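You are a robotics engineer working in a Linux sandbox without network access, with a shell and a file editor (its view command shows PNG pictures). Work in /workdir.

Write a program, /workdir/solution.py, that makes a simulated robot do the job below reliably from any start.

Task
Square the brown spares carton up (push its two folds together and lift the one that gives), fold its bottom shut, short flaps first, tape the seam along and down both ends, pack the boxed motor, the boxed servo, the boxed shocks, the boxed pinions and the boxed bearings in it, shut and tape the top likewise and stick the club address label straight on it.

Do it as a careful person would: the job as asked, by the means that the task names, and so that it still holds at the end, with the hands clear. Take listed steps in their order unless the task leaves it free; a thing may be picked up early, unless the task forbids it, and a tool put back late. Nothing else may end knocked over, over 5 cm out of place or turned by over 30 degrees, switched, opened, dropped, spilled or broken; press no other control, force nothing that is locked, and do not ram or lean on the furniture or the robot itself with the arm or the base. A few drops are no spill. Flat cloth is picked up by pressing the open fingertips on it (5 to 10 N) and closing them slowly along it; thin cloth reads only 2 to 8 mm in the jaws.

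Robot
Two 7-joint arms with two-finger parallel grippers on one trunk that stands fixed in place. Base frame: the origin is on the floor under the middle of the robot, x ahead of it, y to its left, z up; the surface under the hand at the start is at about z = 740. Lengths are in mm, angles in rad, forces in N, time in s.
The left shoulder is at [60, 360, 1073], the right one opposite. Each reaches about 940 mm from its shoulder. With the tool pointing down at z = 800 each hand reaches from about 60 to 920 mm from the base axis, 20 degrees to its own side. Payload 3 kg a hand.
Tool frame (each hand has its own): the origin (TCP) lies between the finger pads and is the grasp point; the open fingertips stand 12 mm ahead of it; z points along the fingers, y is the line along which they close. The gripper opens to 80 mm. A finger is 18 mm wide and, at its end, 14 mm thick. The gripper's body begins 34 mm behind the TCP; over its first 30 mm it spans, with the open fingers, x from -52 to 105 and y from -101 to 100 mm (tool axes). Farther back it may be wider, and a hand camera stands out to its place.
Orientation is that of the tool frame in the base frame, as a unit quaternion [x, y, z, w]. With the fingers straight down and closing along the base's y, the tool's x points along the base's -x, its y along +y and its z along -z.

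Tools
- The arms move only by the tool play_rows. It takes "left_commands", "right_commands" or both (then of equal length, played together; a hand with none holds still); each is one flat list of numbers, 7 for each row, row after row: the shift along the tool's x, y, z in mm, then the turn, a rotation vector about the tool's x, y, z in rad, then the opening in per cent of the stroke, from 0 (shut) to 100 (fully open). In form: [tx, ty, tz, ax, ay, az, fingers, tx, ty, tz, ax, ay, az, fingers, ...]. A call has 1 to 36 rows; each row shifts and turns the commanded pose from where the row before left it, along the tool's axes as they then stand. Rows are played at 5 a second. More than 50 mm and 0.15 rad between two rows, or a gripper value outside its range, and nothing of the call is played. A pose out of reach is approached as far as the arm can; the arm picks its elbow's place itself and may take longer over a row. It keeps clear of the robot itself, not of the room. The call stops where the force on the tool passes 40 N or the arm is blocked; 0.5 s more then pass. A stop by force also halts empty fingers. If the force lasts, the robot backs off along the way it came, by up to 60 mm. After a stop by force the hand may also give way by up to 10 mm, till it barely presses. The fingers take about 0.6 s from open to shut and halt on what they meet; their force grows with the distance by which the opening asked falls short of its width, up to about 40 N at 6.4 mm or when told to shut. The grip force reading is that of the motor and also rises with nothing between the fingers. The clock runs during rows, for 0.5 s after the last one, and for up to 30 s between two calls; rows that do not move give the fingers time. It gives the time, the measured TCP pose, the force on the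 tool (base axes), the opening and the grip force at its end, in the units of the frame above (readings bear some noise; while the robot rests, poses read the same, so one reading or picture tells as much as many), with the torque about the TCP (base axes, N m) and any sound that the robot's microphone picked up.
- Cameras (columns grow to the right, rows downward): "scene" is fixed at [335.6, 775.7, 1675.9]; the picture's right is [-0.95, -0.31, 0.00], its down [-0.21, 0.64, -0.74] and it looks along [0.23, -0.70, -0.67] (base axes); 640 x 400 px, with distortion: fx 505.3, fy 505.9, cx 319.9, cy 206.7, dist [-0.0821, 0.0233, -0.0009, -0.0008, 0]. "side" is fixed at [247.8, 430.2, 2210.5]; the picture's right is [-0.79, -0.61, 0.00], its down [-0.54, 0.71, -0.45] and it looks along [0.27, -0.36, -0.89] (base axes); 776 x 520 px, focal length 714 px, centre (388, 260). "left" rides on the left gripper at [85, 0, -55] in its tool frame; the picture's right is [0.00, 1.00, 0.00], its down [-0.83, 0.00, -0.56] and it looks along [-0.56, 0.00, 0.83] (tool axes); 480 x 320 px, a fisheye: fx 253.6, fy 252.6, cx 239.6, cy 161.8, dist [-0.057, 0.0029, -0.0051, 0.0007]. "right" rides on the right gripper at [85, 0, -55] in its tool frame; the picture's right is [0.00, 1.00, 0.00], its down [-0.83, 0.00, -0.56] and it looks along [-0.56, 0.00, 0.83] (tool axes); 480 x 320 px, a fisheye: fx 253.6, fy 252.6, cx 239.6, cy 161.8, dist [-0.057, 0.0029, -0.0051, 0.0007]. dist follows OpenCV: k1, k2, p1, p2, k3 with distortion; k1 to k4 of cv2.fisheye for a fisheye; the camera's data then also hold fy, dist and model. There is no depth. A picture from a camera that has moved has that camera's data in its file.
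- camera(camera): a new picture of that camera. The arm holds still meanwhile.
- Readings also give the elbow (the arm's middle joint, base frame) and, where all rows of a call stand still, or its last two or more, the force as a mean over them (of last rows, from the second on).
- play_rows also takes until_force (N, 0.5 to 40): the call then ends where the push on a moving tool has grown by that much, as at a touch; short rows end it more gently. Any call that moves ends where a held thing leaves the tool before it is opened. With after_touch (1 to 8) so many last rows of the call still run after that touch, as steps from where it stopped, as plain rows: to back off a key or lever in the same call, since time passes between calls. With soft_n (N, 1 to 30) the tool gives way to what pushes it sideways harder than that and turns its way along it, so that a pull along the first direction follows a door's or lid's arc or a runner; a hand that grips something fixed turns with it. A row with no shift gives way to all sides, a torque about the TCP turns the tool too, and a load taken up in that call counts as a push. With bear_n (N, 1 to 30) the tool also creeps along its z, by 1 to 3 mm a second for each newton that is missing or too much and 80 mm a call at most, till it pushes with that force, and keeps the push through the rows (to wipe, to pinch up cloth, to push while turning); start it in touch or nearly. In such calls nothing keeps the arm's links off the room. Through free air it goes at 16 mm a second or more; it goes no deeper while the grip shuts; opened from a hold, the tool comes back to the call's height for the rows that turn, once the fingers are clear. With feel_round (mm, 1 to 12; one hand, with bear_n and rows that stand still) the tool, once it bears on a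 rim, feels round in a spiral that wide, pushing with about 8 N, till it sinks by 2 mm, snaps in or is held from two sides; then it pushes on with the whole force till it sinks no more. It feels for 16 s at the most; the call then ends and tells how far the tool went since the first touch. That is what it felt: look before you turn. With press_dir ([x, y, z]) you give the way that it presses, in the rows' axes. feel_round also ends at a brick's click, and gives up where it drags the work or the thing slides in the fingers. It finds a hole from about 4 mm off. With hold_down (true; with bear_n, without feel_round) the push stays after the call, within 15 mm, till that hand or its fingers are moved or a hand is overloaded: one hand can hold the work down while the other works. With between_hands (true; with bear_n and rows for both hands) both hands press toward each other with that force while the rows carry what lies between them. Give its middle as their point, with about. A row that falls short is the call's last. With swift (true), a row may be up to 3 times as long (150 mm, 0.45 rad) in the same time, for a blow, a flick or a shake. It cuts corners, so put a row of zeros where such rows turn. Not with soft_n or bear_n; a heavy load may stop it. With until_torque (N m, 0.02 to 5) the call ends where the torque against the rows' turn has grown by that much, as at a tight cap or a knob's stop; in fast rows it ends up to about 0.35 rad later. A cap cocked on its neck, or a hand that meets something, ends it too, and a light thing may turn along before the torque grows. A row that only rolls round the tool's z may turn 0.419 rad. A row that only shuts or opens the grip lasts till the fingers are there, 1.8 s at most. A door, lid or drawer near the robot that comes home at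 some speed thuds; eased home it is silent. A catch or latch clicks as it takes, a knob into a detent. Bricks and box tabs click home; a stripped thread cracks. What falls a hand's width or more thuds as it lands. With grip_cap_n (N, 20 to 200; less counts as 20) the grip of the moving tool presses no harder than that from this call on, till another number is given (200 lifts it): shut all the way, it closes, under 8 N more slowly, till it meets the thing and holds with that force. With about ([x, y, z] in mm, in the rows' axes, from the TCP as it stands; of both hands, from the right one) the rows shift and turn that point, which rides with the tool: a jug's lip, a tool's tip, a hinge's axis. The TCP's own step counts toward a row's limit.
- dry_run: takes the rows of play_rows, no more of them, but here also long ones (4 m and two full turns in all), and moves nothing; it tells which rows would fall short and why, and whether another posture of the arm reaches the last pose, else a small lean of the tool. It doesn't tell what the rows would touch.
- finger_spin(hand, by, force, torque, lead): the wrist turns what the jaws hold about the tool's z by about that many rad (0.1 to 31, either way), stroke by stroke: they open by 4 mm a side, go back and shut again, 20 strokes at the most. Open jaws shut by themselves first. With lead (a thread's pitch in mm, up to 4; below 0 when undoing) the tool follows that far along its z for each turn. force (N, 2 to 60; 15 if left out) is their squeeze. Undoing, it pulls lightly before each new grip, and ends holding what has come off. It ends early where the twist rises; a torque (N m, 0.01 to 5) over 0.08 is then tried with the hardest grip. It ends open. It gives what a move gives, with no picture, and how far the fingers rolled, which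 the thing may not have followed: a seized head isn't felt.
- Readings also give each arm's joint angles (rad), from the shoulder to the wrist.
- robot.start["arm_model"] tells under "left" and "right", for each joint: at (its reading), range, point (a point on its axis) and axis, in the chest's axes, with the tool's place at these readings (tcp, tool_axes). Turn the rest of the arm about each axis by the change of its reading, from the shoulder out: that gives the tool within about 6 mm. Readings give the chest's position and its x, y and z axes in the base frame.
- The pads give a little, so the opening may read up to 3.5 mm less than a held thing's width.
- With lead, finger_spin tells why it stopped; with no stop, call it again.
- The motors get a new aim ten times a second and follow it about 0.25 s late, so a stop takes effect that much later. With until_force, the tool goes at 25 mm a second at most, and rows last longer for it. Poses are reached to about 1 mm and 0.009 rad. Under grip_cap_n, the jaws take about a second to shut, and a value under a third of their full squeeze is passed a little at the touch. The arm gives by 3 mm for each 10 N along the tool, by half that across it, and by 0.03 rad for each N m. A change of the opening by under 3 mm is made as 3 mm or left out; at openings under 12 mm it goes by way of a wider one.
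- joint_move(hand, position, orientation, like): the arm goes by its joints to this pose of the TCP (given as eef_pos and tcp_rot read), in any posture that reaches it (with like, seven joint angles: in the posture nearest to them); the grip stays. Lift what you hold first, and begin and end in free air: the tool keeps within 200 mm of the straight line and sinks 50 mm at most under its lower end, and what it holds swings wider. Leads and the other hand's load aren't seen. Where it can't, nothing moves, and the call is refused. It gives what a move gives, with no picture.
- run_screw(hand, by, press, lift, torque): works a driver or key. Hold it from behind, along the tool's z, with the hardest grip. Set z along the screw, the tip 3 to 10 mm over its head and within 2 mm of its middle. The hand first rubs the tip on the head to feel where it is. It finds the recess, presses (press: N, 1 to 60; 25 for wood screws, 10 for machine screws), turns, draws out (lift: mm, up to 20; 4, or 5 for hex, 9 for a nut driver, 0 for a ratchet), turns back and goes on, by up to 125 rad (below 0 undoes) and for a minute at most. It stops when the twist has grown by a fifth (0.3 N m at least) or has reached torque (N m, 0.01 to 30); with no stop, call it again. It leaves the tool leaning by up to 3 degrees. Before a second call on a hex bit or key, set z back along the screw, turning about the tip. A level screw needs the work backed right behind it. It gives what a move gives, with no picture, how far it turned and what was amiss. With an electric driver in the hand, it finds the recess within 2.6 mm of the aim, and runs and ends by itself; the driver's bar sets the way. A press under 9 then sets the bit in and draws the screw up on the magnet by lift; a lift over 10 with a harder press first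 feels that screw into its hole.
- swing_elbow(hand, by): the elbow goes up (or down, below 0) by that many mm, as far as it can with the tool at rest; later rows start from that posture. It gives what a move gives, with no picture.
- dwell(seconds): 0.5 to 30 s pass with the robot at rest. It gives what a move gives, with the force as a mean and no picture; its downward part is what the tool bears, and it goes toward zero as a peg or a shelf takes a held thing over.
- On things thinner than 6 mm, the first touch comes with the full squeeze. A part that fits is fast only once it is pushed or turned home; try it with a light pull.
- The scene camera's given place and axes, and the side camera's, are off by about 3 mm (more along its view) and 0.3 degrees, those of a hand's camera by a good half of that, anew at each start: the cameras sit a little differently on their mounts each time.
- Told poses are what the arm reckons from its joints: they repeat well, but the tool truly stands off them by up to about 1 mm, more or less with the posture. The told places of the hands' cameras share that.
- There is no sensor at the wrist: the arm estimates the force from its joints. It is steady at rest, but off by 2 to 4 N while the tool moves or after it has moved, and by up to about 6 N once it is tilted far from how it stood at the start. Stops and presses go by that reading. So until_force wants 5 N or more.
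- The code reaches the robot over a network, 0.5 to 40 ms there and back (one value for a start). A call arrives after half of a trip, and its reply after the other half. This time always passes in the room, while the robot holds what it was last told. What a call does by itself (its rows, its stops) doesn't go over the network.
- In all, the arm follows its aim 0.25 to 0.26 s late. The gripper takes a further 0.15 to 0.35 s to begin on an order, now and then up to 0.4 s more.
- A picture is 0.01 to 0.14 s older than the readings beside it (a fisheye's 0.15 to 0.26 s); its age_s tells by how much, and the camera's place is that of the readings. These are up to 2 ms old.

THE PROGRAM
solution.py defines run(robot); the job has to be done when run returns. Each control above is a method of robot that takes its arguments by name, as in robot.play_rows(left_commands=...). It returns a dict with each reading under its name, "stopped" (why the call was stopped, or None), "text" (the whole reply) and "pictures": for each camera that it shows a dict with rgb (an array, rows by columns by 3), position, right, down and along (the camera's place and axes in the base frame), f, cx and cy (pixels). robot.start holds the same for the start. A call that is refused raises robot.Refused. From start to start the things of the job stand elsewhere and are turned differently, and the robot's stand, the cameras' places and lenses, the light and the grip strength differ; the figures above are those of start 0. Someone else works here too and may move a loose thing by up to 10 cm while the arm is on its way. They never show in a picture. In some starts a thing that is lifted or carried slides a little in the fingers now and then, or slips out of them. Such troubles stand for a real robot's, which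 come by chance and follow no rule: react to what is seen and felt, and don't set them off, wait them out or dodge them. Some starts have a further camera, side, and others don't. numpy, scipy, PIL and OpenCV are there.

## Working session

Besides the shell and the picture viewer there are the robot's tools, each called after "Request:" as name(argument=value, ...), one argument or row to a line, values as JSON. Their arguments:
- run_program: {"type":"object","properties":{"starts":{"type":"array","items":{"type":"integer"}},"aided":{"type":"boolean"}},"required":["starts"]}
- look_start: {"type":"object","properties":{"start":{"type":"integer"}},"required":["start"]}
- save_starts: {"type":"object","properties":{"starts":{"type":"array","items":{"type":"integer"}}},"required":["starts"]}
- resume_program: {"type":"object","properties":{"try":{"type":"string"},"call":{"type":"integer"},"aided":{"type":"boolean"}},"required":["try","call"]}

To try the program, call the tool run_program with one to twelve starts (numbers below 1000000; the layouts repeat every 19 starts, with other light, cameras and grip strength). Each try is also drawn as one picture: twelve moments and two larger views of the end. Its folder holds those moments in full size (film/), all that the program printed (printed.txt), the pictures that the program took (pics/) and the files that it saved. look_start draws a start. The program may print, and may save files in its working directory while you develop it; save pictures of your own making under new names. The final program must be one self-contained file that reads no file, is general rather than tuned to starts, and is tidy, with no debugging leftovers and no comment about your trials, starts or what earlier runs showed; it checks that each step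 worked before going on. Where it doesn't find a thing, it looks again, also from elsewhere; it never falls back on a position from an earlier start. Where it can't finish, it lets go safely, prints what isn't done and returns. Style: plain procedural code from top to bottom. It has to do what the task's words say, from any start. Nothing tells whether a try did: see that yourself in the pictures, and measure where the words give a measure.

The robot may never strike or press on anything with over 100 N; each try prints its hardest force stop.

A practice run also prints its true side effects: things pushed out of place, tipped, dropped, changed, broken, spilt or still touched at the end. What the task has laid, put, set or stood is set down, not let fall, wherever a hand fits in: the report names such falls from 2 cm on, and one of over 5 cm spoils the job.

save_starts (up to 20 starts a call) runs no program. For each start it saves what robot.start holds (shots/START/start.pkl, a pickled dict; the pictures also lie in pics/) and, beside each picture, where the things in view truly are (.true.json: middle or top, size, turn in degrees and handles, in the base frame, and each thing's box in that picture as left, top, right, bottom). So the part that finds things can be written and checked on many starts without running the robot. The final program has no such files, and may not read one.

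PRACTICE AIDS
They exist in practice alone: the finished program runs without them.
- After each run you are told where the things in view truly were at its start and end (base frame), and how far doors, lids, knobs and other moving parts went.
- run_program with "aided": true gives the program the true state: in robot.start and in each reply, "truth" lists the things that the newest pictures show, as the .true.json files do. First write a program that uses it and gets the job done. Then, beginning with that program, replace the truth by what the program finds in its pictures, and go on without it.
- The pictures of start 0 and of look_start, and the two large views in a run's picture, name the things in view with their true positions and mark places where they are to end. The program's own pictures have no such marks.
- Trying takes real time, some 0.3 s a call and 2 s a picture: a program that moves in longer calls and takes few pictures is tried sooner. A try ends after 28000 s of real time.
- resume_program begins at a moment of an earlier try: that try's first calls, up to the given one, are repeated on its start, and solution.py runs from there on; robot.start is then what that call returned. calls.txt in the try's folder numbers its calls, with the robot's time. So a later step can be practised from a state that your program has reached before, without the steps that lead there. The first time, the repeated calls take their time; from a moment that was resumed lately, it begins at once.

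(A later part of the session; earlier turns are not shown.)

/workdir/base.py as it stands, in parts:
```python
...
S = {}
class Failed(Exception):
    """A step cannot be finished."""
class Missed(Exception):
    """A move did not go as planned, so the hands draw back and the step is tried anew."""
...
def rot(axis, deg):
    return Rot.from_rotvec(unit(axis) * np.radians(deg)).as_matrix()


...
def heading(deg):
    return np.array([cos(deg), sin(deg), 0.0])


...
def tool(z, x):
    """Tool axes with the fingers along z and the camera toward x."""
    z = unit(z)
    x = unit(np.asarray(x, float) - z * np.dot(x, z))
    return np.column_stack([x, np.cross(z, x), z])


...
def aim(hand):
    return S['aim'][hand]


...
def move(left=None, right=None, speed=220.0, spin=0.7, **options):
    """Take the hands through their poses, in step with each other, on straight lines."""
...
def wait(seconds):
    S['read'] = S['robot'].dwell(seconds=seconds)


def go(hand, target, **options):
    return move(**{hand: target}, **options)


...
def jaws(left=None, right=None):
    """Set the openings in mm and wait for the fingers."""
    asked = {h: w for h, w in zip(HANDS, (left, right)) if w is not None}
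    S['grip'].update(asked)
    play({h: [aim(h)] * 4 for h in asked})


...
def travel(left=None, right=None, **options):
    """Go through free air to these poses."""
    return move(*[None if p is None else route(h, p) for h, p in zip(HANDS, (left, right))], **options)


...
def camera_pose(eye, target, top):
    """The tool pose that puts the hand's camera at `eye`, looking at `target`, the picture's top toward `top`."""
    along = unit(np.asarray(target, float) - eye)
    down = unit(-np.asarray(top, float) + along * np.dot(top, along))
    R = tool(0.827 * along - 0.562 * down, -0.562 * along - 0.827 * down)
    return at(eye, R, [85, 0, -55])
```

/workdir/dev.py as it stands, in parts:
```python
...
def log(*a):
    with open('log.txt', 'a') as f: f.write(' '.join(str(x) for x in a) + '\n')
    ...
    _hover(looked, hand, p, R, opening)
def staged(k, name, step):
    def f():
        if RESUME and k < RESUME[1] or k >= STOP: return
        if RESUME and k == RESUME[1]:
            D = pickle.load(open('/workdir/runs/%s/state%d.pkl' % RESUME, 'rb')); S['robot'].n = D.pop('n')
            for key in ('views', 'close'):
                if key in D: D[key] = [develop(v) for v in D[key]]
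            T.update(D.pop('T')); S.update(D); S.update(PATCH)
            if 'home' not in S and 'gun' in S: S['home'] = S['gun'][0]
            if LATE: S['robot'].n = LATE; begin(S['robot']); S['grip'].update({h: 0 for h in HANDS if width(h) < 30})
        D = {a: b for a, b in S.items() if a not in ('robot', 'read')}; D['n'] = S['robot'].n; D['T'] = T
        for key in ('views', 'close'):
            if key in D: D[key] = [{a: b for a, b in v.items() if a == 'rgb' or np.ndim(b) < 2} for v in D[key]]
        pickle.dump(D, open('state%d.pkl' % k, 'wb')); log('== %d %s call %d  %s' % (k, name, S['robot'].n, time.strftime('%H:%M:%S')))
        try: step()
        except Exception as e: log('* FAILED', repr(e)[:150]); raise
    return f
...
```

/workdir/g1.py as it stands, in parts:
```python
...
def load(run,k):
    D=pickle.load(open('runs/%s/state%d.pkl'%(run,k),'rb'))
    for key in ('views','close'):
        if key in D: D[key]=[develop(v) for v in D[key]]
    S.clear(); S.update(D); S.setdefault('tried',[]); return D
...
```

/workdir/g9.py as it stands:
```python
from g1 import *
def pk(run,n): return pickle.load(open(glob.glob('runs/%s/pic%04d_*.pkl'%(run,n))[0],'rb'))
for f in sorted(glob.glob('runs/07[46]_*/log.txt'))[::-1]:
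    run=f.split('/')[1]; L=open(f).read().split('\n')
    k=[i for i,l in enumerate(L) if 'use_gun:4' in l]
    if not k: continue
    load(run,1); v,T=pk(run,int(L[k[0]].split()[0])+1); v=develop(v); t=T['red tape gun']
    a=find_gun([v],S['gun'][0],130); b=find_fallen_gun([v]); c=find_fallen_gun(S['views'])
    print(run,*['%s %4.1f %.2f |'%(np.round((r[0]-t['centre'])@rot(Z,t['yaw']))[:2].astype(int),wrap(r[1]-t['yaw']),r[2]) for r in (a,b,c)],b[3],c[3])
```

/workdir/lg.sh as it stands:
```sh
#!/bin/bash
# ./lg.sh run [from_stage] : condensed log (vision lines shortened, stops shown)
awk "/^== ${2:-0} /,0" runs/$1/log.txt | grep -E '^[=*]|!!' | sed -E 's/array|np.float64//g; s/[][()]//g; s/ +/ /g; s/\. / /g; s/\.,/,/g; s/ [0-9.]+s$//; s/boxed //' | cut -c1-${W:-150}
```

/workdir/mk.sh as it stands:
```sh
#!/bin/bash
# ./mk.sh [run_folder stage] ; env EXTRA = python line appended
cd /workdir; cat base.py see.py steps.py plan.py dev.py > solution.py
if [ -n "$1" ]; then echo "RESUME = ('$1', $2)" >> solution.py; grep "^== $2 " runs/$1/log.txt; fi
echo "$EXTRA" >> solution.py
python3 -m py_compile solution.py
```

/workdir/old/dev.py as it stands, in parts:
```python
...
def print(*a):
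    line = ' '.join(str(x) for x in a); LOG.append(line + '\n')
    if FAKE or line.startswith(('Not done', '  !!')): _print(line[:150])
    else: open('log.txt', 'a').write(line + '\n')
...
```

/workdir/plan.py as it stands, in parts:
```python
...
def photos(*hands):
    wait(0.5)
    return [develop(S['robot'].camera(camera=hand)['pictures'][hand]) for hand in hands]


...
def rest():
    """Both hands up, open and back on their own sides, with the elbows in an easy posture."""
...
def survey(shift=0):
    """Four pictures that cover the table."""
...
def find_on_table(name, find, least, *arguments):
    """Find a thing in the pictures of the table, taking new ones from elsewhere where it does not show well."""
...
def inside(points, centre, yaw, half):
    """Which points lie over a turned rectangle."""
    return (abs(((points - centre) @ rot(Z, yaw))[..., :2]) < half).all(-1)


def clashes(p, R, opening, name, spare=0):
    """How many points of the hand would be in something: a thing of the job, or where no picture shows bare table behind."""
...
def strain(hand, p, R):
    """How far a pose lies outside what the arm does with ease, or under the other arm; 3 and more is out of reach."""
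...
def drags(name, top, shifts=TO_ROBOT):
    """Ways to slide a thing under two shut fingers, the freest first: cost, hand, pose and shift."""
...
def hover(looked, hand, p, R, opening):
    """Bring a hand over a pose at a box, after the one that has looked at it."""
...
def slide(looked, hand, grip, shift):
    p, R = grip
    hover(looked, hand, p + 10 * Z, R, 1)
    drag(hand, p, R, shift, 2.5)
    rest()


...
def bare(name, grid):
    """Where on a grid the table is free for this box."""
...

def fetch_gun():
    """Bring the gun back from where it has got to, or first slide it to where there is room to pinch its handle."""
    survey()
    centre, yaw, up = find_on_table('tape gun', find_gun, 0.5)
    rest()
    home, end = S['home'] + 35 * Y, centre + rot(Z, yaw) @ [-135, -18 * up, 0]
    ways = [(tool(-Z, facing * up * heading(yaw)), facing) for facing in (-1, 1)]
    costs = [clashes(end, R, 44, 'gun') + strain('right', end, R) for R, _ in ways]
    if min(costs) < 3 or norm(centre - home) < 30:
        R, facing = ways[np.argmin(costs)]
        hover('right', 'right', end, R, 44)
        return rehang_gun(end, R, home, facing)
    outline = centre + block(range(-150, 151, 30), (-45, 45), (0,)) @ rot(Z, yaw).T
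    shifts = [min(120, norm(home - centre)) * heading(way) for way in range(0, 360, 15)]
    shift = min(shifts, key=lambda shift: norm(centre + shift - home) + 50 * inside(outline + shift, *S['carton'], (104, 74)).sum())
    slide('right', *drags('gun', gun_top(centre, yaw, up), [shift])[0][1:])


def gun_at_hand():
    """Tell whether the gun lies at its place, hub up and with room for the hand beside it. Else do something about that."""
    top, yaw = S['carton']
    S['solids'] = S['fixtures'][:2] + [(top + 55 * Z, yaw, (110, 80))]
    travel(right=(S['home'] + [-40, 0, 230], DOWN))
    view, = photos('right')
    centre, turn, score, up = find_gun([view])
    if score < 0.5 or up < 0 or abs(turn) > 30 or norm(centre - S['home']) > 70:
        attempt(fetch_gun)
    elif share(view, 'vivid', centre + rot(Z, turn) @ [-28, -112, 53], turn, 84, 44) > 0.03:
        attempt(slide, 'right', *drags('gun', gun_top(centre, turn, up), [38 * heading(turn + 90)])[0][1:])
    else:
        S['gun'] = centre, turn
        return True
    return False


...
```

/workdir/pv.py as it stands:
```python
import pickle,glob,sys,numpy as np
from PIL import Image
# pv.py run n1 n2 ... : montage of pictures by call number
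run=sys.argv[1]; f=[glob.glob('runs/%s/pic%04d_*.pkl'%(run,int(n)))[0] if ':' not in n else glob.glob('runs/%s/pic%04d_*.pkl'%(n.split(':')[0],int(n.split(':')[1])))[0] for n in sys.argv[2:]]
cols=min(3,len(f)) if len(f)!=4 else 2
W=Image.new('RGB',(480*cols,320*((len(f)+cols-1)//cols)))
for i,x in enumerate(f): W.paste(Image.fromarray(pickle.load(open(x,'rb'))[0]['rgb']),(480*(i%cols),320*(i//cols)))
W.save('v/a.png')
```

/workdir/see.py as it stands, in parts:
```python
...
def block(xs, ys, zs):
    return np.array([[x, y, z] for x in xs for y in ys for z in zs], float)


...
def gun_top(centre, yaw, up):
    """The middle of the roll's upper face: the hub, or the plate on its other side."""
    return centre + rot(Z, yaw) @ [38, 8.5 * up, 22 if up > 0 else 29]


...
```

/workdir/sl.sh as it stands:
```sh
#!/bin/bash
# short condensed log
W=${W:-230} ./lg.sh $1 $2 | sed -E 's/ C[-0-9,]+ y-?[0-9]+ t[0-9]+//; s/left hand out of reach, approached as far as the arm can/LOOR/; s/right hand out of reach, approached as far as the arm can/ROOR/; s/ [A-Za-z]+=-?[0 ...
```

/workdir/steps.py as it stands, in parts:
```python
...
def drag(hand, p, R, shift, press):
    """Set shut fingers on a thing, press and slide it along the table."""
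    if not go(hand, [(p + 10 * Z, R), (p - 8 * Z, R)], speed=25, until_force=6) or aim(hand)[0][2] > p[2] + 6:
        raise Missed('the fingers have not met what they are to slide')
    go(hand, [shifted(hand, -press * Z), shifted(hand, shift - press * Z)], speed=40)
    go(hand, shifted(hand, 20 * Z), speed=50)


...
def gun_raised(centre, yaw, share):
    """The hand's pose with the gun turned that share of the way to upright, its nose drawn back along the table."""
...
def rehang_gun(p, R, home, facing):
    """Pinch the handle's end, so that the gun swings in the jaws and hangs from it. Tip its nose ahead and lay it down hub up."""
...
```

```bash
cd /workdir && ./sl.sh 077_start92 6 | head -30
```

```text
== 6 tape the bottom call 251 05:07:46
* red tape gun 546 -238 -161 0.59 1, err 4, -1, 0
* red tape gun 546 -238 -161 0.86 1, err 4, -1, 0
* hover slide right 513 -259 813 tilt 0 cam 105 clash 7
 267 drag:2 L0,0,-1 w79.9 R0,-1,0 w0.0 !! stopped in row 15 right hand: FORCE 40 N 
* MISSED fetch_gun the fingers have not met what they are to slide
* carton 551 -66 912 0.0 33.71 912, 90, 88, 0 err 0, -2, 0, 0.0
* tape share 1.0, 1.0
* red tape gun 546 -239 -161 0.62 1, err 4, -2, 0
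* red tape gun 546 -238 -161 0.87 1, err 4, -1, 0
* hover slide right 513 -258 813 tilt 0 cam -90 clash 6
 291 drag:2 L0,-1,-1 w79.9 R-1,0,2 w0.0 !! stopped in row 15 right hand: FORCE 40 N 
* MISSED fetch_gun the fingers have not met what they are to slide
* carton 550 -66 912 0.0 33.44 912, 90, 88, 0 err -1, -2, 0, 0.0
* tape share 1.0, 1.0
* red tape gun 546 -239 -162 0.55 1, err 4, -2, -1
* red tape gun 546 -238 -161 0.87 1, err 4, -1, 0
* hover slide right 513 -258 813 tilt 0 cam 0 clash 7
 315 drag:2 L1,-1,0 w79.9 R0,-1,2 w0.0 !! stopped in row 14 right hand: touch
* MISSED fetch_gun the fingers have not met what they are to slide
* carton 550 -66 912 0.0 33.36 912, 90, 88, 0 err -0, -2, 0, 0.0
* tape share 1.0, 1.0
* red tape gun 547 -238 -161 0.62 1, err 4, -1, 0
* red tape gun 547 -237 -161 0.87 1, err 4, -0, 0
* hover slide right 514 -258 813 tilt 0 cam 180 clash 5
 339 drag:2 L-1,0,-1 w79.9 R-1,0,2 w0.0 !! stopped in row 15 right hand: touch
* MISSED fetch_gun the fingers have not met what they are to slide
* carton 550 -66 912 0.0 33.08 912, 90, 88, 0 err -0, -2, 0, 0.0
* tape share 1.0, 1.0
* red tape gun 547 -239 -161 0.57 1, err 4, -2, 0
```

```bash
cd /workdir && python3 - <<'EOF'
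s=open('see.py').read()
s=s.replace("[38, 8.5 * up, 22 if up > 0 else 29]","[38, 8.5 * up, 29]")
open('see.py','w').write(s)
s=open('steps.py').read()
s=s.replace('''    if not go(hand, [(p + 10 * Z, R), (p - 8 * Z, R)], speed=25, until_force=6) or aim(hand)[0][2] > p[2] + 6:
''','''    early = go(hand, (p + 8 * Z, R), speed=25, until_force=12)
    if early or not go(hand, (p - 8 * Z, R), speed=8, until_force=6):
''')
open('steps.py','w').write(s)
s=open('plan.py').read()
s=s.replace("    hover(looked, hand, p + 10 * Z, R, 1)\n","    hover(looked, hand, p, R, 1)\n")
open('plan.py','w').write(s)
s=open('dev.py').read()
s=s.replace("def staged(","""_gun_at_hand = gun_at_hand
LOOKS = [99]
def gun_at_hand():
    LOOKS[0] -= 1
    if LOOKS[0] < 0: raise Failed('enough')
    return _gun_at_hand()
def staged(""")
open('dev.py','w').write(s)
EOF
python3 g9.py 2>&1 | head -3;  EXTRA="LATE=251; STOP=7; LOOKS[0]=4" ./mk.sh 076_start92 6
```

```text
Traceback (most recent call last):
  File "/workdir/g9.py", line 8, in <module>
    a=find_gun([v],S['gun'][0],130); b=find_fallen_gun([v]); c=find_fallen_gun(S['views'])
== 6 tape the bottom call 181  04:26:12
```

Request:
resume_program(
  try="076_start92",
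  call=251,
  aided=true,
)

```text
start 92: the program ran to its end; ended at 667 s after 95 calls; force stops 0; side effects: none; picture: runs/078_start92/film.png
truly, at the start (base frame, mm): brown spares carton middle [601.0, -69.0, 742.0], turned -77.0 degrees; boxed motor middle [566.0, 165.0, 760.0], turned -83.0 degrees; brown spares carton inside top [557.0, -79.0, 813.0], turned -77.0 degrees; boxed servo middle [479.0, 73.0, 753.0], turned 162.0 degrees; boxed shocks middle [441.0, 202.0, 751.0], turned -61.0 degrees; boxed pinions middle [582.0, 81.0, 750.0], turned -78.0 degrees; boxed bearings middle [648.0, 80.0, 752.0], turned 15.0 degrees; club address label middle [807.0, 199.0, 815.0], turned -101.0 degrees; blue battery strap middle [598.0, 255.0, 747.0], turned 0.0 degrees; long stick pack middle [578.0, 319.0, 752.0], turned 0.0 degrees; red finned motor clamp middle [732.0, 257.0, 757.0], turned -90.0 degrees; silver buggy motor middle [712.0, 321.0, 758.0], turned 0.0 degrees; rear left buggy wheel middle [533.0, 415.0, 802.0], turned to -0.0 degrees (shut 0.0, open 360.0); rear right buggy wheel middle [707.0, 415.0, 802.0], turned to -0.0 degrees (shut 0.0, open 360.0); label feeder middle [832.0, 193.0, 777.0], turned -101.0 degrees; brown spares carton back bottom flap middle [547.0, -224.0, 751.0], turned to 0.0 degrees (shut 90.0, open 0.0)
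truly, at the end (base frame, mm): brown spares carton middle [549.0, -136.0, 861.0], turned 0.0 degrees; boxed motor middle [407.0, 340.0, 760.0], turned 0.0 degrees; brown spares carton inside top [549.0, -64.0, 906.0], turned 0.0 degrees; boxed servo middle [348.0, 120.0, 753.0], turned 0.0 degrees; boxed shocks middle [371.0, 220.0, 751.0], turned 180.0 degrees; boxed pinions middle [452.0, 420.0, 750.0], turned 90.0 degrees; boxed bearings middle [461.0, 290.0, 752.0], turned 45.0 degrees; club address label middle [807.0, 199.0, 815.0], turned -101.0 degrees; brown spares carton back bottom flap middle [552.0, -28.0, 912.0], turned to 90.3 degrees (shut 90.0, open 0.0); brown spares carton back wall middle [552.0, 8.0, 861.0], turned to 91.3 degrees (shut 90.0, open 0.0); brown spares carton front bottom flap middle [549.0, -100.0, 912.0], turned to 90.3 degrees (shut 90.0, open 0.0); brown spares carton left bottom flap middle [484.0, -65.0, 908.0], turned to 90.0 degrees (shut 90.0, open 0.0); rear left buggy wheel middle [533.0, 415.0, 802.0], turned to -0.0 degrees (shut 0.0, open 360.0); long stick pack middle [578.0, 319.0, 752.0], turned 0.0 degrees; red tape gun middle [623.0, -310.0, 769.0], turned -12.0 degrees; brown spares carton right bottom flap middle [617.0, -63.0, 908.0], turned to 90.0 degrees (shut 90.0, open 0.0)
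truly, parts that move: rear left buggy wheel turns from 0 (shut) to 360 (open) degrees: -0 at the start, -0 to -0 on the way, -0 at the end; rear right buggy wheel turns from 0 (shut) to 360 (open) degrees: -0 at the start, -0 to -0 on the way, -0 at the end; brown spares carton back bottom flap turns from 90 (shut) to 0 (open) degrees: 0 at the start, 0 to 90.3 on the way, 90.3 at the end; brown spares carton back wall turns from 90 (shut) to 0 (open) degrees: 91.3 at the start, 91.3 to 91.3 on the way, 91.3 at the end; brown spares carton front bottom flap turns from 90 (shut) to 0 (open) degrees: 90.3 at the start, 90.3 to 90.3 on the way, 90.3 at the end; brown spares carton left bottom flap turns from 90 (shut) to 0 (open) degrees: 90 at the start, 90 to 90 on the way, 90 at the end; brown spares carton right bottom flap turns from 90 (shut) to 0 (open) degrees: 90 at the start, 90 to 90 on the way, 90 at the end; brown spares carton right wall turns from 90 (shut) to 0 (open) degrees: 88.7 at the start, 88.7 to 88.7 on the way, 88.7 at the end
Stopped: enough. Not done: tape the bottom, turn the carton over, open the top flaps, pack the boxes, fold the top, tape the top, stick the label on.
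```

```bash
cd /workdir && ./sl.sh 078_start92 6 | head -40
```

```text
== 6 tape the bottom call 251 05:17:15
* red tape gun 546 -239 -162 0.61 1, err 4, -2, -1
* red tape gun 547 -238 -161 0.87 1, err 5, -1, 0
* hover slide right 514 -259 810 tilt 0 cam 150 clash 5
 268 drag:3 L0,1,0 w79.9 R0,0,3 w0.0 !! stopped in row 6 right hand: touch
* carton 552 -66 912 0.0 33.59 912, 90, 88, 0 err 2, -2, 0, 0.0
* tape share 1.0, 1.0
* red tape gun 631 -322 -161 0.9 1, err 3, -1, 0
* red tape gun 631 -322 -161 0.91 1, err 3, -1, 0
* hover fetch_gun right 753 -260 769 tilt 0 cam -161 clash 0
* carton 550 -66 912 0.0 33.95 912, 90, 88, 0 err -0, -2, 0, 0.0
* tape share 1.0, 1.0
* red tape gun 680 -351 0 0.93 1, err 1, -1, 0
 317 take_gun:13 L-1,1,-2 w79.9 R0,-3,0 w0.0 !! stopped in row 7 right hand: the held thing left the tool; the commanded pose is n
* MISSED use_gun stopped in row 7 right hand: the held thing left the tool; the commanded pose is now the measured 
* carton 550 -66 912 0.0 33.57 912, 90, 88, 0 err -0, -2, 0, 0.0
* tape share 1.0, 1.0
* red tape gun 642 -326 -8 0.69 1, err 1, -2, 0
 335 take_gun:13 L0,0,-1 w79.9 R0,-4,1 w0.0 !! stopped in row 5 right hand: the held thing left the tool; the commanded pose is no
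* MISSED use_gun stopped in row 5 right hand: the held thing left the tool; the commanded pose is now the measured 
* carton 550 -66 912 0.0 33.4 912, 90, 88, 0 err -0, -2, 0, 0.0
* tape share 1.0, 1.0
* FAILED Failed'enough'
```

```bash
cd /workdir; sed -n '/hover fetch_gun/,/FAILED/p' runs/078_start92/log.txt | sed -E 's/ C\[[-0-9,]+\] y-?[0-9]+ t[0-9]+//; s/ [A-Za-z]+=-?[0-9]+//g' | grep -v 'find_carton\|rest\|lift_h\|carton\|tape share' | cut -c1-140; ls runs/078_start92/pic03*
```

```text
* hover fetch_gun right [ 753. -260.  769.] tilt 0 cam -161 clash 0
 291 hover:7 L0,0,-1 w79.9 R-1,0,-2 w44.0 
 292 hover:8 L-1,-1,-1 w79.9 R0,-1,1 w44.0 
 293 rehang_gun:4 L1,0,-1 w79.9 R-1,-1,1 w44.0 
 294 rehang_gun:6 L1,0,-1 w79.9 R-1,0,1 w21.9 
 295 rehang_gun:9 L0,0,0 w79.9 R-1,-1,-4 w21.9 
 296 rehang_gun:10 L0,2,-2 w79.9 R-1,1,-5 w21.9 
 297 rehang_gun:11 L-1,1,-2 w79.9 R0,0,-3 w21.9 
 298 rehang_gun:12 L-1,-2,0 w79.9 R1,-2,-7 w21.9 
 299 rehang_gun:13 L0,0,0 w79.9 R-3,-2,5 w21.9 
 300 rehang_gun:14 L0,0,0 w79.9 R-1,-2,0 w44.0 
 301 rehang_gun:15 L-1,-1,0 w79.9 R0,-1,-2 w44.0 
 308 posture:3 L1,0,-2 w79.9 R-1,-1,-2 w79.9 
 309 gun_at_hand:4 L0,0,-2 w79.9 R-1,-1,0 w79.9 
 310 gun_at_hand:5 L1,0,-1 w79.9 R0,-1,0 w79.9 
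* red tape gun [ 680. -351.] 0 0.93 (1,) err (array([ 1., -1.]), 0)
 312 take_gun:5 L0,0,-1 w79.9 R0,-2,1 w44.0 
 313 take_gun:6 L0,0,-1 w79.9 R0,-1,1 w44.0 
 314 take_gun:7 L0,-1,0 w79.9 R0,0,2 w44.0 
 315 take_gun:9 L1,-1,-1 w79.9 R-2,-2,2 w44.0 
 316 take_gun:10 L1,-1,-1 w79.9 R-2,-1,0 w21.9 
 317 take_gun:13 L-1,1,-2 w79.9 R0,-3,0 w0.0 !! stopped in row 7 (right hand): the held thing left the tool; the commanded pose is now the m
* MISSED use_gun stopped in row 7 (right hand): the held thing left the tool; the commanded pose is now the measured 
 318 draw_back:5 L-1,1,-2 w79.9 R0,-2,-1 w49.4 
 319 draw_back:7 L1,0,-3 w79.9 R0,-2,0 w49.4 
 327 gun_at_hand:4 L-1,0,-1 w79.9 R-2,0,0 w79.4 
 328 gun_at_hand:5 L0,-1,-1 w79.9 R-2,-1,-1 w79.4 
* red tape gun [ 642. -326.] -8 0.69 (1,) err (array([ 1., -2.]), 0)
 330 take_gun:5 L1,-1,-1 w79.9 R0,-3,0 w43.5 
 331 take_gun:6 L0,0,-1 w79.9 R0,-2,1 w43.5 
 332 take_gun:7 L0,0,-1 w79.9 R-2,-1,1 w43.5 
 333 take_gun:9 L0,0,-1 w79.9 R-1,-2,1 w43.5 
 334 take_gun:10 L0,0,-1 w79.9 R1,-2,0 w21.9 
 335 take_gun:13 L0,0,-1 w79.9 R0,-4,1 w0.0 !! stopped in row 5 (right hand): the held thing left the tool; the commanded pose is now the me
* MISSED use_gun stopped in row 5 (right hand): the held thing left the tool; the commanded pose is now the measured 
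 336 draw_back:5 L0,-1,-1 w79.9 R0,-3,1 w50.2 
 337 draw_back:7 L0,0,-3 w79.9 R-1,-2,-1 w50.2 
* FAILED Failed('enough')
runs/078_start92/pic0305_left.pkl
runs/078_start92/pic0306_right.pkl
runs/078_start92/pic0311_right.pkl
runs/078_start92/pic0324_left.pkl
runs/078_start92/pic0325_right.pkl
runs/078_start92/pic0329_right.pkl
runs/078_start92/pic0342_left.pkl
runs/078_start92/pic0343_right.pkl
```

```bash
cd /workdir && python3 pv.py 078_start92 311 329 343; grep -c 'left the tool' runs/07[46]_*/log.txt | tr '\n' ' '
```

```text
runs/074_start47/log.txt:0 runs/074_start57/log.txt:0 runs/074_start59/log.txt:0 runs/074_start61/log.txt:0 runs/074_start63/log.txt:0 runs/074_start64/log.txt:4 runs/074_start67/log.txt:0 runs/074_start68/log.txt:0 runs/074_start69/log.txt:0 runs/074_start70/log.txt:2 runs/074_start71/log.txt:0 runs/074_start75/log.txt:0 runs/076_start77/log.txt:0 runs/076_start79/log.txt:0 runs/076_start81/log.txt:0 runs/076_start83/log.txt:0 runs/076_start84/log.txt:0 runs/076_start85/log.txt:2 runs/076_start86/log.txt:0 runs/076_start89/log.txt:0 runs/076_start90/log.txt:0 runs/076_start91/log.txt:2 runs/076_start92/log.txt:2 runs/076_start93/log.txt:0 
```

View /workdir/v/a.png

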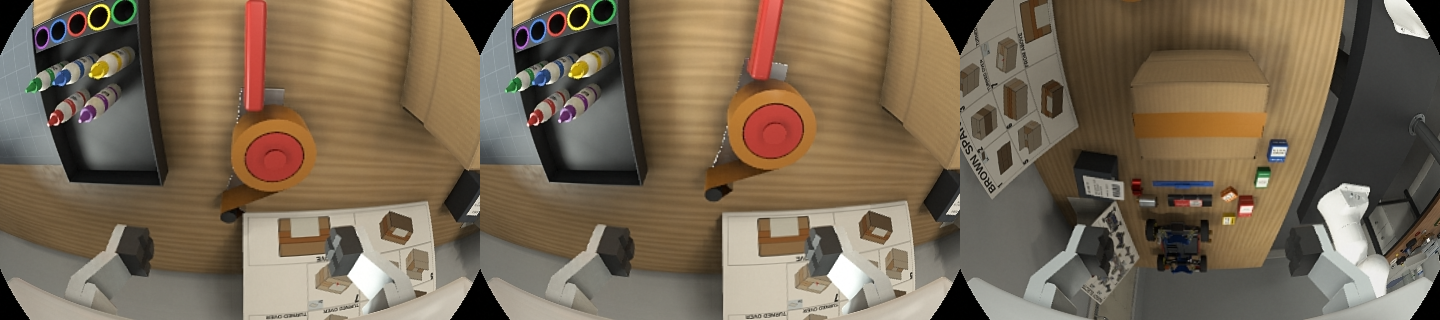

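```bash
cd /workdir && sed -n '1p;250,253p;$p' runs/078_start92/calls.txt; for r in 076_start92 076_start85 076_start91 076_start84; do grep 'take_gun' runs/$r/log.txt | head -7 | awk '{printf "%s %s %s | ", $2,$5,$6} END {print ""}'; done; grep -h 'left the tool' runs/07[46]_*/log.txt | grep -v MISSED | sed -E 's/ C\[[-0-9,]+\] y-?[0-9]+ t[0-9]+//; s/ [A-Za-z]+=-?[0-9]+//g' | cut -c1-110
```

```text
1 0.9 s play_rows
250 487.1 s camera
251 490.6 s play_rows
252 492.8 s play_rows
253 493.8 s dwell
346 667.2 s play_rows
take_gun:5 R-1,-2,0 w44.0 | take_gun:6 R0,-2,0 w44.0 | take_gun:7 R1,-1,2 w44.0 | take_gun:9 R-1,0,1 w44.0 | take_gun:10 R0,0,2 w21.9 | take_gun:13 R3,-6,-4 w21.9 | take_gun:14 R5,-7,-6 w21.9 | 
take_gun:5 R0,1,2 w44.0 | take_gun:6 R-1,0,1 w44.0 | take_gun:7 R-1,-1,0 w44.0 | take_gun:9 R-1,1,1 w44.0 | take_gun:10 R-2,1,0 w21.8 | take_gun:13 R0,1,-3 w21.8 | take_gun:14 R-2,0,-2 w21.8 | 
take_gun:5 R1,-1,-1 w43.9 | take_gun:6 R0,-1,-1 w43.9 | take_gun:7 R0,-1,-1 w43.9 | take_gun:9 R-1,-2,0 w43.9 | take_gun:10 R-1,-2,0 w22.1 | take_gun:13 R0,-1,-5 w21.8 | take_gun:14 R0,1,-5 w21.8 | 
take_gun:5 R-2,-1,0 w43.7 | take_gun:6 R0,-1,1 w43.7 | take_gun:7 R0,-1,2 w43.7 | take_gun:9 R-2,-2,2 w43.7 | take_gun:10 R-2,-1,2 w21.9 | take_gun:13 R-2,-6,-5 w21.9 | take_gun:14 R-2,-8,-5 w21.9 | 
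 47 pick:32 L-1,1,1 w0.0 R-1,1,0 w80.1 !! stopped in row 5 (left hand): the held thing left the tool; the comm
 497 pick:32 L0,-1,3 w20.0 R0,0,1 w79.9 !! stopped in row 4 (left hand): the held thing left the tool; the com
 211 tape:9 L-1,0,6 w51.6 R-3,-1,2 w0.0 !! stopped in row 1 (right hand): the held thing left the tool; the co
 21 put:3 L-3,1,-2 w3.3 R0,0,-1 w79.9  !! heard: thud|stopped in row 9 (left hand): the held thing left the to
 399 put:2 L1,1,1 w0.0 R-1,-1,-2 w79.9 !! heard: thud|stopped in row 5 (left hand): the held thing left the to
 242 put_gun:2 L1,0,-1 w60.2 R3,-5,1 w0.0 !! heard: thud|stopped in row 6 (right hand): the held thing left th
```

```bash
cd /workdir && cat > exp.py <<'EOF'
LATE=311
def exp():
    c,t=np.array([680.,-351,769]),0.
    travel(left=camera_pose(np.array([330,-120,1080.]),np.array([620,-340,800.]),Z))
    p, R = gun_raised(c,t,0); behind=p-13*X
    S['grip'].update(right=44)
    travel(right=(behind + 200 * Z, R)); move(right=(behind + 45 * Z, R), speed=150); move(right=(behind, R), speed=25)
    move(right=(p, R), speed=40); jaws(right=0); photos('right','left')
    for sh in (0.1,0.2,0.3,0.45,0.6):
        move(right=gun_raised(c,t,sh), speed=100, spin=0.4); photos('right','left'); log(S['read']['right_ft_torque'],S['read']['right_grasp_force'])
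STEPS=[('x',lambda:None)]*6+[('exp',staged(6,'exp',exp))]
EOF
EXTRA="$(cat exp.py)" ./mk.sh 076_start92 6
```

```text
== 6 tape the bottom call 181  04:26:12
```

Request:
resume_program(
  try="078_start92",
  call=311,
  aided=true,
)

```text
start 92: the program ran to its end; ended at 638 s after 29 calls; force stops 0; side effects: carton gun is still touched; picture: runs/079_start92/film.png
truly, at the start (base frame, mm): brown spares carton middle [601.0, -69.0, 742.0], turned -77.0 degrees; boxed motor middle [566.0, 165.0, 760.0], turned -83.0 degrees; brown spares carton inside top [557.0, -79.0, 813.0], turned -77.0 degrees; boxed servo middle [479.0, 73.0, 753.0], turned 162.0 degrees; boxed shocks middle [441.0, 202.0, 751.0], turned -61.0 degrees; boxed pinions middle [582.0, 81.0, 750.0], turned -78.0 degrees; boxed bearings middle [648.0, 80.0, 752.0], turned 15.0 degrees; club address label middle [807.0, 199.0, 815.0], turned -101.0 degrees; blue battery strap middle [598.0, 255.0, 747.0], turned 0.0 degrees; long stick pack middle [578.0, 319.0, 752.0], turned 0.0 degrees; red finned motor clamp middle [732.0, 257.0, 757.0], turned -90.0 degrees; silver buggy motor middle [712.0, 321.0, 758.0], turned 0.0 degrees; rear left buggy wheel middle [533.0, 415.0, 802.0], turned to -0.0 degrees (shut 0.0, open 360.0); rear right buggy wheel middle [707.0, 415.0, 802.0], turned to -0.0 degrees (shut 0.0, open 360.0); label feeder middle [832.0, 193.0, 777.0], turned -101.0 degrees; brown spares carton back bottom flap middle [547.0, -224.0, 751.0], turned to 0.0 degrees (shut 90.0, open 0.0)
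truly, at the end (base frame, mm): brown spares carton middle [549.0, -136.0, 861.0], turned 0.0 degrees; brown spares carton inside top [549.0, -64.0, 906.0], turned 0.0 degrees; boxed servo middle [348.0, 120.0, 753.0], turned 0.0 degrees; boxed shocks middle [371.0, 220.0, 751.0], turned 180.0 degrees; boxed pinions middle [452.0, 420.0, 750.0], turned 90.0 degrees; club address label middle [807.0, 199.0, 815.0], turned -101.0 degrees; red tape gun middle [599.0, -304.0, 893.0], turned -31.0 degrees; brown spares carton left bottom flap middle [484.0, -65.0, 908.0], turned to 90.0 degrees (shut 90.0, open 0.0); brown spares carton left wall middle [449.0, -65.0, 861.0], turned to 88.7 degrees (shut 90.0, open 0.0); brown spares carton front bottom flap middle [549.0, -100.0, 912.0], turned to 90.3 degrees (shut 90.0, open 0.0); brown spares carton front top flap middle [549.0, -135.0, 775.0], turned to 0.9 degrees (shut 90.0, open 0.0); brown spares carton back bottom flap middle [552.0, -28.0, 912.0], turned to 90.3 degrees (shut 90.0, open 0.0); brown spares carton left top flap middle [449.0, -65.0, 779.0], turned to 0.2 degrees (shut 90.0, open 0.0); brown spares carton right bottom flap middle [617.0, -63.0, 908.0], turned to 90.0 degrees (shut 90.0, open 0.0); brown spares carton right wall middle [652.0, -64.0, 861.0], turned to 88.7 degrees (shut 90.0, open 0.0); yellow capped oil middle [586.0, -532.0, 791.0], turned -90.0 degrees
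truly, parts that move: rear left buggy wheel turns from 0 (shut) to 360 (open) degrees: -0 at the start, -0 to -0 on the way, -0 at the end; rear right buggy wheel turns from 0 (shut) to 360 (open) degrees: -0 at the start, -0 to -0 on the way, -0 at the end; brown spares carton back bottom flap turns from 90 (shut) to 0 (open) degrees: 0 at the start, 0 to 90.3 on the way, 90.3 at the end; brown spares carton back wall turns from 90 (shut) to 0 (open) degrees: 91.3 at the start, 91.3 to 91.3 on the way, 91.3 at the end; brown spares carton front bottom flap turns from 90 (shut) to 0 (open) degrees: 90.3 at the start, 90.3 to 90.3 on the way, 90.3 at the end; brown spares carton left bottom flap turns from 90 (shut) to 0 (open) degrees: 90 at the start, 90 to 90 on the way, 90 at the end; brown spares carton right bottom flap turns from 90 (shut) to 0 (open) degrees: 90 at the start, 90 to 90 on the way, 90 at the end; brown spares carton right wall turns from 90 (shut) to 0 (open) degrees: 88.7 at the start, 88.7 to 88.7 on the way, 88.7 at the end
```

```bash
cd /workdir; sed -E 's/ C\[[-0-9,]+\] y-?[0-9]+ t[0-9]+//; s/ [A-Za-z]+=-?[0-9]+//g' runs/079_start92/log.txt | cut -c1-120; ls runs/079_start92/*.pkl
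```

```text
== 6 exp call 311  05:22:48
 312 exp:2 L0,0,0 w79.9 R-1,-1,-1 w79.9 
 313 exp:5 L2,0,0 w79.9 R0,-1,0 w44.0 
 314 exp:5 L3,0,2 w79.9 R1,-1,1 w44.0 
 315 exp:5 L3,-1,2 w79.9 R0,0,1 w44.0 
 316 exp:6 L2,-1,2 w79.9 R-2,-1,0 w44.0 
 317 exp:6 L2,-1,2 w79.9 R-2,-1,1 w21.9 
 318 exp:6 L2,-1,2 w79.9 R-1,0,1 w21.9 
 321 exp:8 L1,-1,0 w79.9 R1,-1,-4 w21.9 
 322 exp:8 L1,-1,0 w79.9 R1,-2,-4 w21.9 
[0.18, 0.2, -0.17] 40.2
 325 exp:8 L1,-1,0 w79.9 R1,-2,-6 w21.9 
 326 exp:8 L1,-1,0 w79.9 R0,-2,-6 w21.9 
[0.19, 0.21, -0.2] 40.1
 329 exp:8 L1,1,-2 w79.9 R1,-2,-4 w21.9 
 330 exp:8 L1,1,-2 w79.9 R2,-2,-4 w21.9 
[-0.04, 0.19, -0.19] 40.0
 333 exp:8 L1,1,-1 w79.9 R0,-4,-4 w21.9 
 334 exp:8 L1,1,-1 w79.9 R0,-4,-4 w21.9 
[0.34, 0.26, -0.12] 39.6
 337 exp:8 L0,1,0 w79.9 R4,-6,-5 w21.9 
 338 exp:8 L1,1,0 w79.9 R4,-5,-5 w21.9 
[0.43, 0.51, -0.05] 40.0
runs/079_start92/pic0319_right.pkl
runs/079_start92/pic0320_left.pkl
runs/079_start92/pic0323_right.pkl
runs/079_start92/pic0324_left.pkl
runs/079_start92/pic0327_right.pkl
runs/079_start92/pic0328_left.pkl
runs/079_start92/pic0331_right.pkl
runs/079_start92/pic0332_left.pkl
runs/079_start92/pic0335_right.pkl
runs/079_start92/pic0336_left.pkl
runs/079_start92/pic0339_right.pkl
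runs/079_start92/pic0340_left.pkl
runs/079_start92/state6.pkl
```

```bash
cd /workdir && python3 -c "
import pickle
D=pickle.load(open('runs/074_start70/state6.pkl','rb')); print(list(D), len(D.get('fixtures',[])))"; EXTRA="LATE=220; STOP=7; LOOKS[0]=7; PATCH=dict(tried=[])" ./mk.sh 074_start70 6
```

```text
['heard', 'aim', 'grip', 'model', 'work', 'held', 'parked', 'tried', 'views', 'boxes', 'gun', 'label', 'carton', 'goal', 'fixtures', 'zones', 'solids', 'close', 'state', 'n', 'T'] 3
== 6 tape the bottom call 192  03:39:52
```

Request:
resume_program(
  try="074_start70",
  call=220,
  aided=true,
)

```text
start 70: the program ran to its end; ended at 740 s after 157 calls; force stops 0; side effects: none; picture: runs/080_start70/film.png
truly, at the start (base frame, mm): brown spares carton middle [617.0, 10.0, 742.0], turned -54.0 degrees; boxed motor middle [679.0, 224.0, 760.0], turned 166.0 degrees; brown spares carton inside top [581.0, -16.0, 813.0], turned -54.0 degrees; boxed servo middle [783.0, 115.0, 753.0], turned -28.0 degrees; boxed shocks middle [833.0, 206.0, 751.0], turned -139.0 degrees; boxed pinions middle [832.0, 33.0, 750.0], turned 174.0 degrees; boxed bearings middle [507.0, 161.0, 752.0], turned -79.0 degrees; club address label middle [931.0, 213.0, 815.0], turned -77.0 degrees; brown spares carton back bottom flap middle [629.0, -154.0, 751.0], turned to 0.0 degrees (shut 90.0, open 0.0); red tape gun middle [726.0, -307.0, 769.0], turned 7.0 degrees; brown spares carton back wall middle [699.0, -104.0, 751.0], turned to 178.0 degrees (shut 90.0, open 0.0); yellow capped oil middle [686.0, -482.0, 791.0], turned -90.0 degrees; rear left buggy wheel middle [633.0, 465.0, 802.0], turned to -0.0 degrees (shut 0.0, open 360.0); brown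 spares carton front bottom flap middle [547.0, -41.0, 742.0], turned to 0.0 degrees (shut 90.0, open 0.0); brown spares carton back top flap middle [769.0, -53.0, 751.0], turned to 0.0 degrees (shut 90.0, open 0.0); brown spares carton left bottom flap middle [533.0, -14.0, 748.0], turned to 0.0 degrees (shut 90.0, open 0.0)
truly, at the end (base frame, mm): brown spares carton middle [507.0, -133.0, 861.0], turned 3.0 degrees; boxed motor middle [480.0, 390.0, 760.0], turned 0.0 degrees; brown spares carton inside top [504.0, -61.0, 906.0], turned 3.0 degrees; boxed servo middle [550.0, 378.0, 753.0], turned 0.0 degrees; boxed shocks middle [499.0, 470.0, 751.0], turned -135.0 degrees; boxed pinions middle [572.0, 470.0, 750.0], turned 180.0 degrees; boxed bearings middle [437.0, 310.0, 752.0], turned -89.0 degrees; club address label middle [931.0, 213.0, 815.0], turned -77.0 degrees; brown spares carton back bottom flap middle [509.0, -25.0, 912.0], turned to 90.3 degrees (shut 90.0, open 0.0); brown spares carton back wall middle [507.0, 11.0, 861.0], turned to 92.7 degrees (shut 90.0, open 0.0); brown spares carton front bottom flap middle [506.0, -97.0, 912.0], turned to 90.3 degrees (shut 90.0, open 0.0); brown spares carton left bottom flap middle [441.0, -65.0, 908.0], turned to 90.0 degrees (shut 90.0, open 0.0); brown spares carton right bottom flap middle [573.0, -56.0, 908.0], turned to 90.0 degrees (shut 90.0, open 0.0); orange towel middle [457.0, -509.0, 760.0], its own corners [[472.0, -516.0, 743.0], [547.0, -444.0, 743.0], [494.0, -435.0, 775.0], [480.0, -663.0, 759.0]], 29% lying open; brown spares carton left wall middle [406.0, -65.0, 861.0], turned to 87.3 degrees (shut 90.0, open 0.0); brown spares carton back top flap middle [507.0, 10.0, 775.0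], turned to 1.2 degrees (shut 90.0, open 0.0)
truly, parts that move: brown spares carton back bottom flap turns from 90 (shut) to 0 (open) degrees: 0 at the start, -93.3 to 90.3 on the way, 90.3 at the end; brown spares carton back wall turns from 90 (shut) to 0 (open) degrees: 178 at the start, 46.5 to 178 on the way, 92.7 at the end; rear left buggy wheel turns from 0 (shut) to 360 (open) degrees: -0 at the start, -0 to -0 on the way, -0 at the end; brown spares carton front bottom flap turns from 90 (shut) to 0 (open) degrees: 0 at the start, -92.9 to 90.3 on the way, 90.3 at the end; brown spares carton back top flap turns from 90 (shut) to 0 (open) degrees: 0 at the start, -0.7 to 1.5 on the way, 1.2 at the end; brown spares carton left bottom flap turns from 90 (shut) to 0 (open) degrees: 0 at the start, 0 to 146.4 on the way, 90 at the end; brown spares carton left wall turns from 90 (shut) to 0 (open) degrees: 2 at the start, 2 to 133.5 on the way, 87.3 at the end; brown spares carton left top flap turns from 90 (shut) to 0 (open) degrees: 0 at the start, 0 to 0 on the way, 0 at the end
```

```bash
cd /workdir; ./sl.sh 080_start70 6 | grep -v 'tape share' | head -40
```

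```text
== 6 tape the bottom call 220 05:30:35
* red tape gun 832 -122 103 0.84 -1, err 106, 185, 6
* red tape gun 836 -121 105 0.77 -1, err 110, 186, 8
* hover slide right 832 -75 817 tilt 36 cam -161 clash 44
 237 drag:3 L0,1,-1 w79.9 R0,0,0 w0.0 !! stopped in row 8 right hand: touch
* carton 506 -62 912 2.0 30.59 912, 56, 88, 2 err 0, 0, 0, 0.0
* red tape gun 772 -228 105 0.83 -1, err -2, -3, -2
* red tape gun 777 -233 105 0.76 -1, err 3, -8, -2
* hover slide right 776 -194 810 tilt 0 cam -120 clash 27
 263 drag:3 L-2,1,-1 w79.9 R0,0,2 w0.0 !! stopped in row 8 right hand: touch
* carton 506 -62 912 2.0 30.61 912, 56, 88, 2 err 0, 0, 0, 0.0
* red tape gun 729 -275 107 0.7 -1, err -2, -2, -1
* red tape gun 735 -283 107 0.77 -1, err 4, -10, -1
* hover fetch_gun right 756 -418 769 tilt 0 cam 107 clash 22
* carton 504 -62 912 2.0 29.64 912, 56, 88, 2 err -1, 0, 0, 0.0
* red tape gun 746 -275 -1 0.92 1, err -2, -1, -1
* carton 504 -61 912 2.0 26.03 912, 90, 88, 4 err -2, -0, 0, -1.0
* red tape gun 747 -275 -1 0.92 1, err -2, -0, 0
```

```bash
cd /workdir && python3 - <<'EOF'
s=open('plan.py').read()
a=s.index('def fetch_gun'); b=s.index('def gun_at_hand')
s=s[:a]+'''def fetch_gun():
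    """Bring the gun back from where it has got to, or first slide it to where there is room to pinch its handle."""
    survey()
    centre, yaw, up = find_on_table('tape gun', find_gun, 0.5)
    rest()
    outline, ways = centre + block(range(-150, 151, 20), (-40, 0, 40), (-29,)) @ rot(Z, yaw).T, []
    for shift in [0 * X] + [reach * heading(way) for reach in (50, 110) for way in range(0, 360, 20)]:
        swept = outline + np.array([shift / 2, shift])[:, None]
        free = (bare('gun', swept) | inside(swept, centre, yaw, (175, 85))) & ~inside(swept, *S['carton'], (104, 74))
        for facing in (-1, 1):
            p, R = centre + shift + rot(Z, yaw) @ [-135, -18 * up, 0], tool(-Z, facing * up * heading(yaw))
            ways.append((clashes(p, R, 44, 'gun') + 2 * strain('right', p, R) + (~free).sum() + 3 * shift.any(), shift, p, R, facing))
    _, shift, p, R, facing = min(ways, key=lambda way: way[0])
    if shift.any():
        return slide('right', *drags('gun', gun_top(centre, yaw, up), [shift])[0][1:])
    hover('right', 'right', p, R, 44)
    rehang_gun(p, R, S['home'] + [-10, 38, 0], facing)


'''+s[b:]
s=s.replace("norm(centre - S['home']) > 70","norm(centre - S['home']) > 90")
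open('plan.py','w').write(s)
s=open('dev.py').read()
s=s.replace("def staged(","""DROPS = []
_play = play
def play(dense, **options):
    fr = sys._getframe(1)
    while fr.f_code.co_name in ('play', 'move', 'go', 'travel', 'both', 'jaws', 'wait', '<listcomp>', 'photos'): fr = fr.f_back
    if DROPS and DROPS[0][0] == '%s:%d' % (fr.f_code.co_name, fr.f_lineno - fr.f_code.co_firstlineno):
        where, part = DROPS.pop(0); dense = {h: p[:max(1, round(part * len(p)))] for h, p in dense.items()}
        _play(dense); log('* DROP', where, part, np.round(aim('right')[0])); S['grip']['right'] = 50; _play({'right': [aim('right')] * 2}); wait(1)
        raise Missed('emulated drop')
    return _play(dense, **options)
def staged(""")
open('dev.py','w').write(s)
EOF
sed -n '/^== 6/,/^== 7/p' runs/076_start84/log.txt | awk '{printf "%s %s|", $1,$2}' | cut -c1-1500
```

```text
== 6|185 use_gun:3|186 use_gun:4|* red|188 take_gun:5|189 take_gun:6|190 take_gun:7|191 take_gun:9|192 take_gun:10|193 take_gun:13|194 take_gun:14|195 take_gun:1|197 hold_shut:4|198 hold_shut:8|199 hold_shut:8|200 hold_shut:8|201 hold_shut:8|202 tape:8|203 tape:9|204 until_rip:4|205 until_rip:4|206 until_rip:4|207 until_rip:4|208 until_rip:4|209 until_rip:4|210 until_rip:4|211 until_rip:4|212 until_rip:4|213 until_rip:4|214 until_rip:4|215 until_rip:4|216 until_rip:4|217 tape:11|218 tape:13|219 tape:16|220 tape:16|221 tape:16|222 tape:21|223 tape:22|224 tape:23|225 tape:25|226 tape:26|227 tape:27|228 tape:31|229 until_rip:4|230 until_rip:4|231 until_rip:4|232 until_rip:4|233 until_rip:4|234 until_rip:4|235 until_rip:4|236 until_rip:4|237 until_rip:4|238 tape:33|239 tape:34|240 tape:35|241 tape:36|242 tape:37|243 tape:38|244 put_gun:1|245 put_gun:2|246 put_gun:3|247 put_gun:4|248 put_gun:5|249 put_gun:6|250 lift_hands:3|251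 find_carton:7|252 find_carton:8|* carton|* tape|255 rest:6|== 7|
```

```bash
cd /workdir && EXTRA="STOP=7; DROPS+=[('take_gun:14',0.9),('tape:8',0.5),('tape:8',1.0),('put_gun:1',0.3)]" ./mk.sh 076_start84 6
```

```text
== 6 tape the bottom call 184  04:26:07
```

Request:
resume_program(
  try="076_start84",
  call=184,
  aided=true,
)

```text
start 84: the program ran to its end; ended at 561 s after 81 calls; force stops 0; side effects: none; picture: runs/081_start84/film.png
truly, at the start (base frame, mm): brown spares carton middle [549.0, -82.0, 742.0], turned -92.0 degrees; boxed motor middle [483.0, 188.0, 760.0], turned 128.0 degrees; brown spares carton inside top [504.0, -81.0, 813.0], turned -92.0 degrees; boxed servo middle [605.0, 142.0, 753.0], turned -39.0 degrees; boxed shocks middle [710.0, 103.0, 751.0], turned 34.0 degrees; boxed pinions middle [419.0, 65.0, 750.0], turned -47.0 degrees; boxed bearings middle [762.0, -72.0, 752.0], turned -163.0 degrees; club address label middle [848.0, 153.0, 815.0], turned -89.0 degrees; brown spares carton back top flap middle [630.0, -225.0, 751.0], turned to 0.0 degrees (shut 90.0, open 0.0); red finned motor clamp middle [732.0, 257.0, 757.0], turned -90.0 degrees; brown spares carton back wall middle [544.0, -222.0, 751.0], turned to 178.0 degrees (shut 90.0, open 0.0); brown spares carton right wall middle [543.0, -253.0, 744.0], turned to 2.0 degrees (shut 90.0, open 0.0); blue battery strap middle [598.0, 255.0, 747.0], turned 0.0 degrees; silver buggy motor middle [712.0, 321.0, 758.0], turned 0.0 degrees; long stick pack middle [578.0, 319.0, 752.0], turned 0.0 degrees; red tape gun middle [674.0, -398.0, 769.0], turned 10.0 degrees
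truly, at the end (base frame, mm): brown spares carton middle [316.0, -60.0, 861.0], turned -34.0 degrees; boxed motor middle [439.0, 229.0, 760.0], turned 135.0 degrees; brown spares carton inside top [355.0, 0.0, 906.0], turned -34.0 degrees; boxed servo middle [455.0, 347.0, 753.0], turned -179.0 degrees; boxed shocks middle [448.0, 457.0, 751.0], turned 0.0 degrees; boxed pinions middle [374.0, 126.0, 750.0], turned -90.0 degrees; boxed bearings middle [309.0, -388.0, 752.0], turned -56.0 degrees; club address label middle [848.0, 153.0, 815.0], turned -89.0 degrees; brown spares carton back bottom flap middle [383.0, 36.0, 936.0], turned to 47.2 degrees (shut 90.0, open 0.0); brown spares carton back wall middle [398.0, 58.0, 861.0], turned to 91.4 degrees (shut 90.0, open 0.0); brown spares carton left bottom flap middle [301.0, 35.0, 910.0], turned to 87.6 degrees (shut 90.0, open 0.0); brown spares carton right bottom flap middle [412.0, -37.0, 910.0], turned to 87.6 degrees (shut 90.0, open 0.0); brown spares carton front bottom flap middle [330.0, -38.0, 936.0], turned to 47.3 degrees (shut 90.0, open 0.0); red tape gun middle [508.0, -461.0, 769.0], turned -171.0 degrees; brown spares carton left wall middle [272.0, 56.0, 861.0], turned to 88.6 degrees (shut 90.0, open 0.0); rear left buggy wheel middle [533.0, 415.0, 802.0], turned to -0.0 degrees (shut 0.0, open 360.0)
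truly, parts that move: brown spares carton back top flap turns from 90 (shut) to 0 (open) degrees: 0 at the start, -2.1 to 2.2 on the way, 1.3 at the end; brown spares carton back wall turns from 90 (shut) to 0 (open) degrees: 178 at the start, 47.3 to 178 on the way, 91.4 at the end; brown spares carton right wall turns from 90 (shut) to 0 (open) degrees: 2 at the start, 2 to 132.7 on the way, 88.6 at the end; rear right buggy wheel turns from 0 (shut) to 360 (open) degrees: -0 at the start, -0 to -0 on the way, -0 at the end; rear left buggy wheel turns from 0 (shut) to 360 (open) degrees: -0 at the start, -0 to -0 on the way, -0 at the end; brown spares carton left top flap turns from 90 (shut) to 0 (open) degrees: 0 at the start, 0 to 0 on the way, 0 at the end; brown spares carton front top flap turns from 90 (shut) to 0 (open) degrees: 0 at the start, -0.5 to 2.4 on the way, 0.4 at the end; brown spares carton left wall turns from 90 (shut) to 0 (open) degrees: 2 at the start, 2 to 132.7 on the way, 88.6 at the end
Stopped: out of reach. Not done: tape the bottom, turn the carton over, open the top flaps, pack the boxes, fold the top, tape the top, stick the label on.
```

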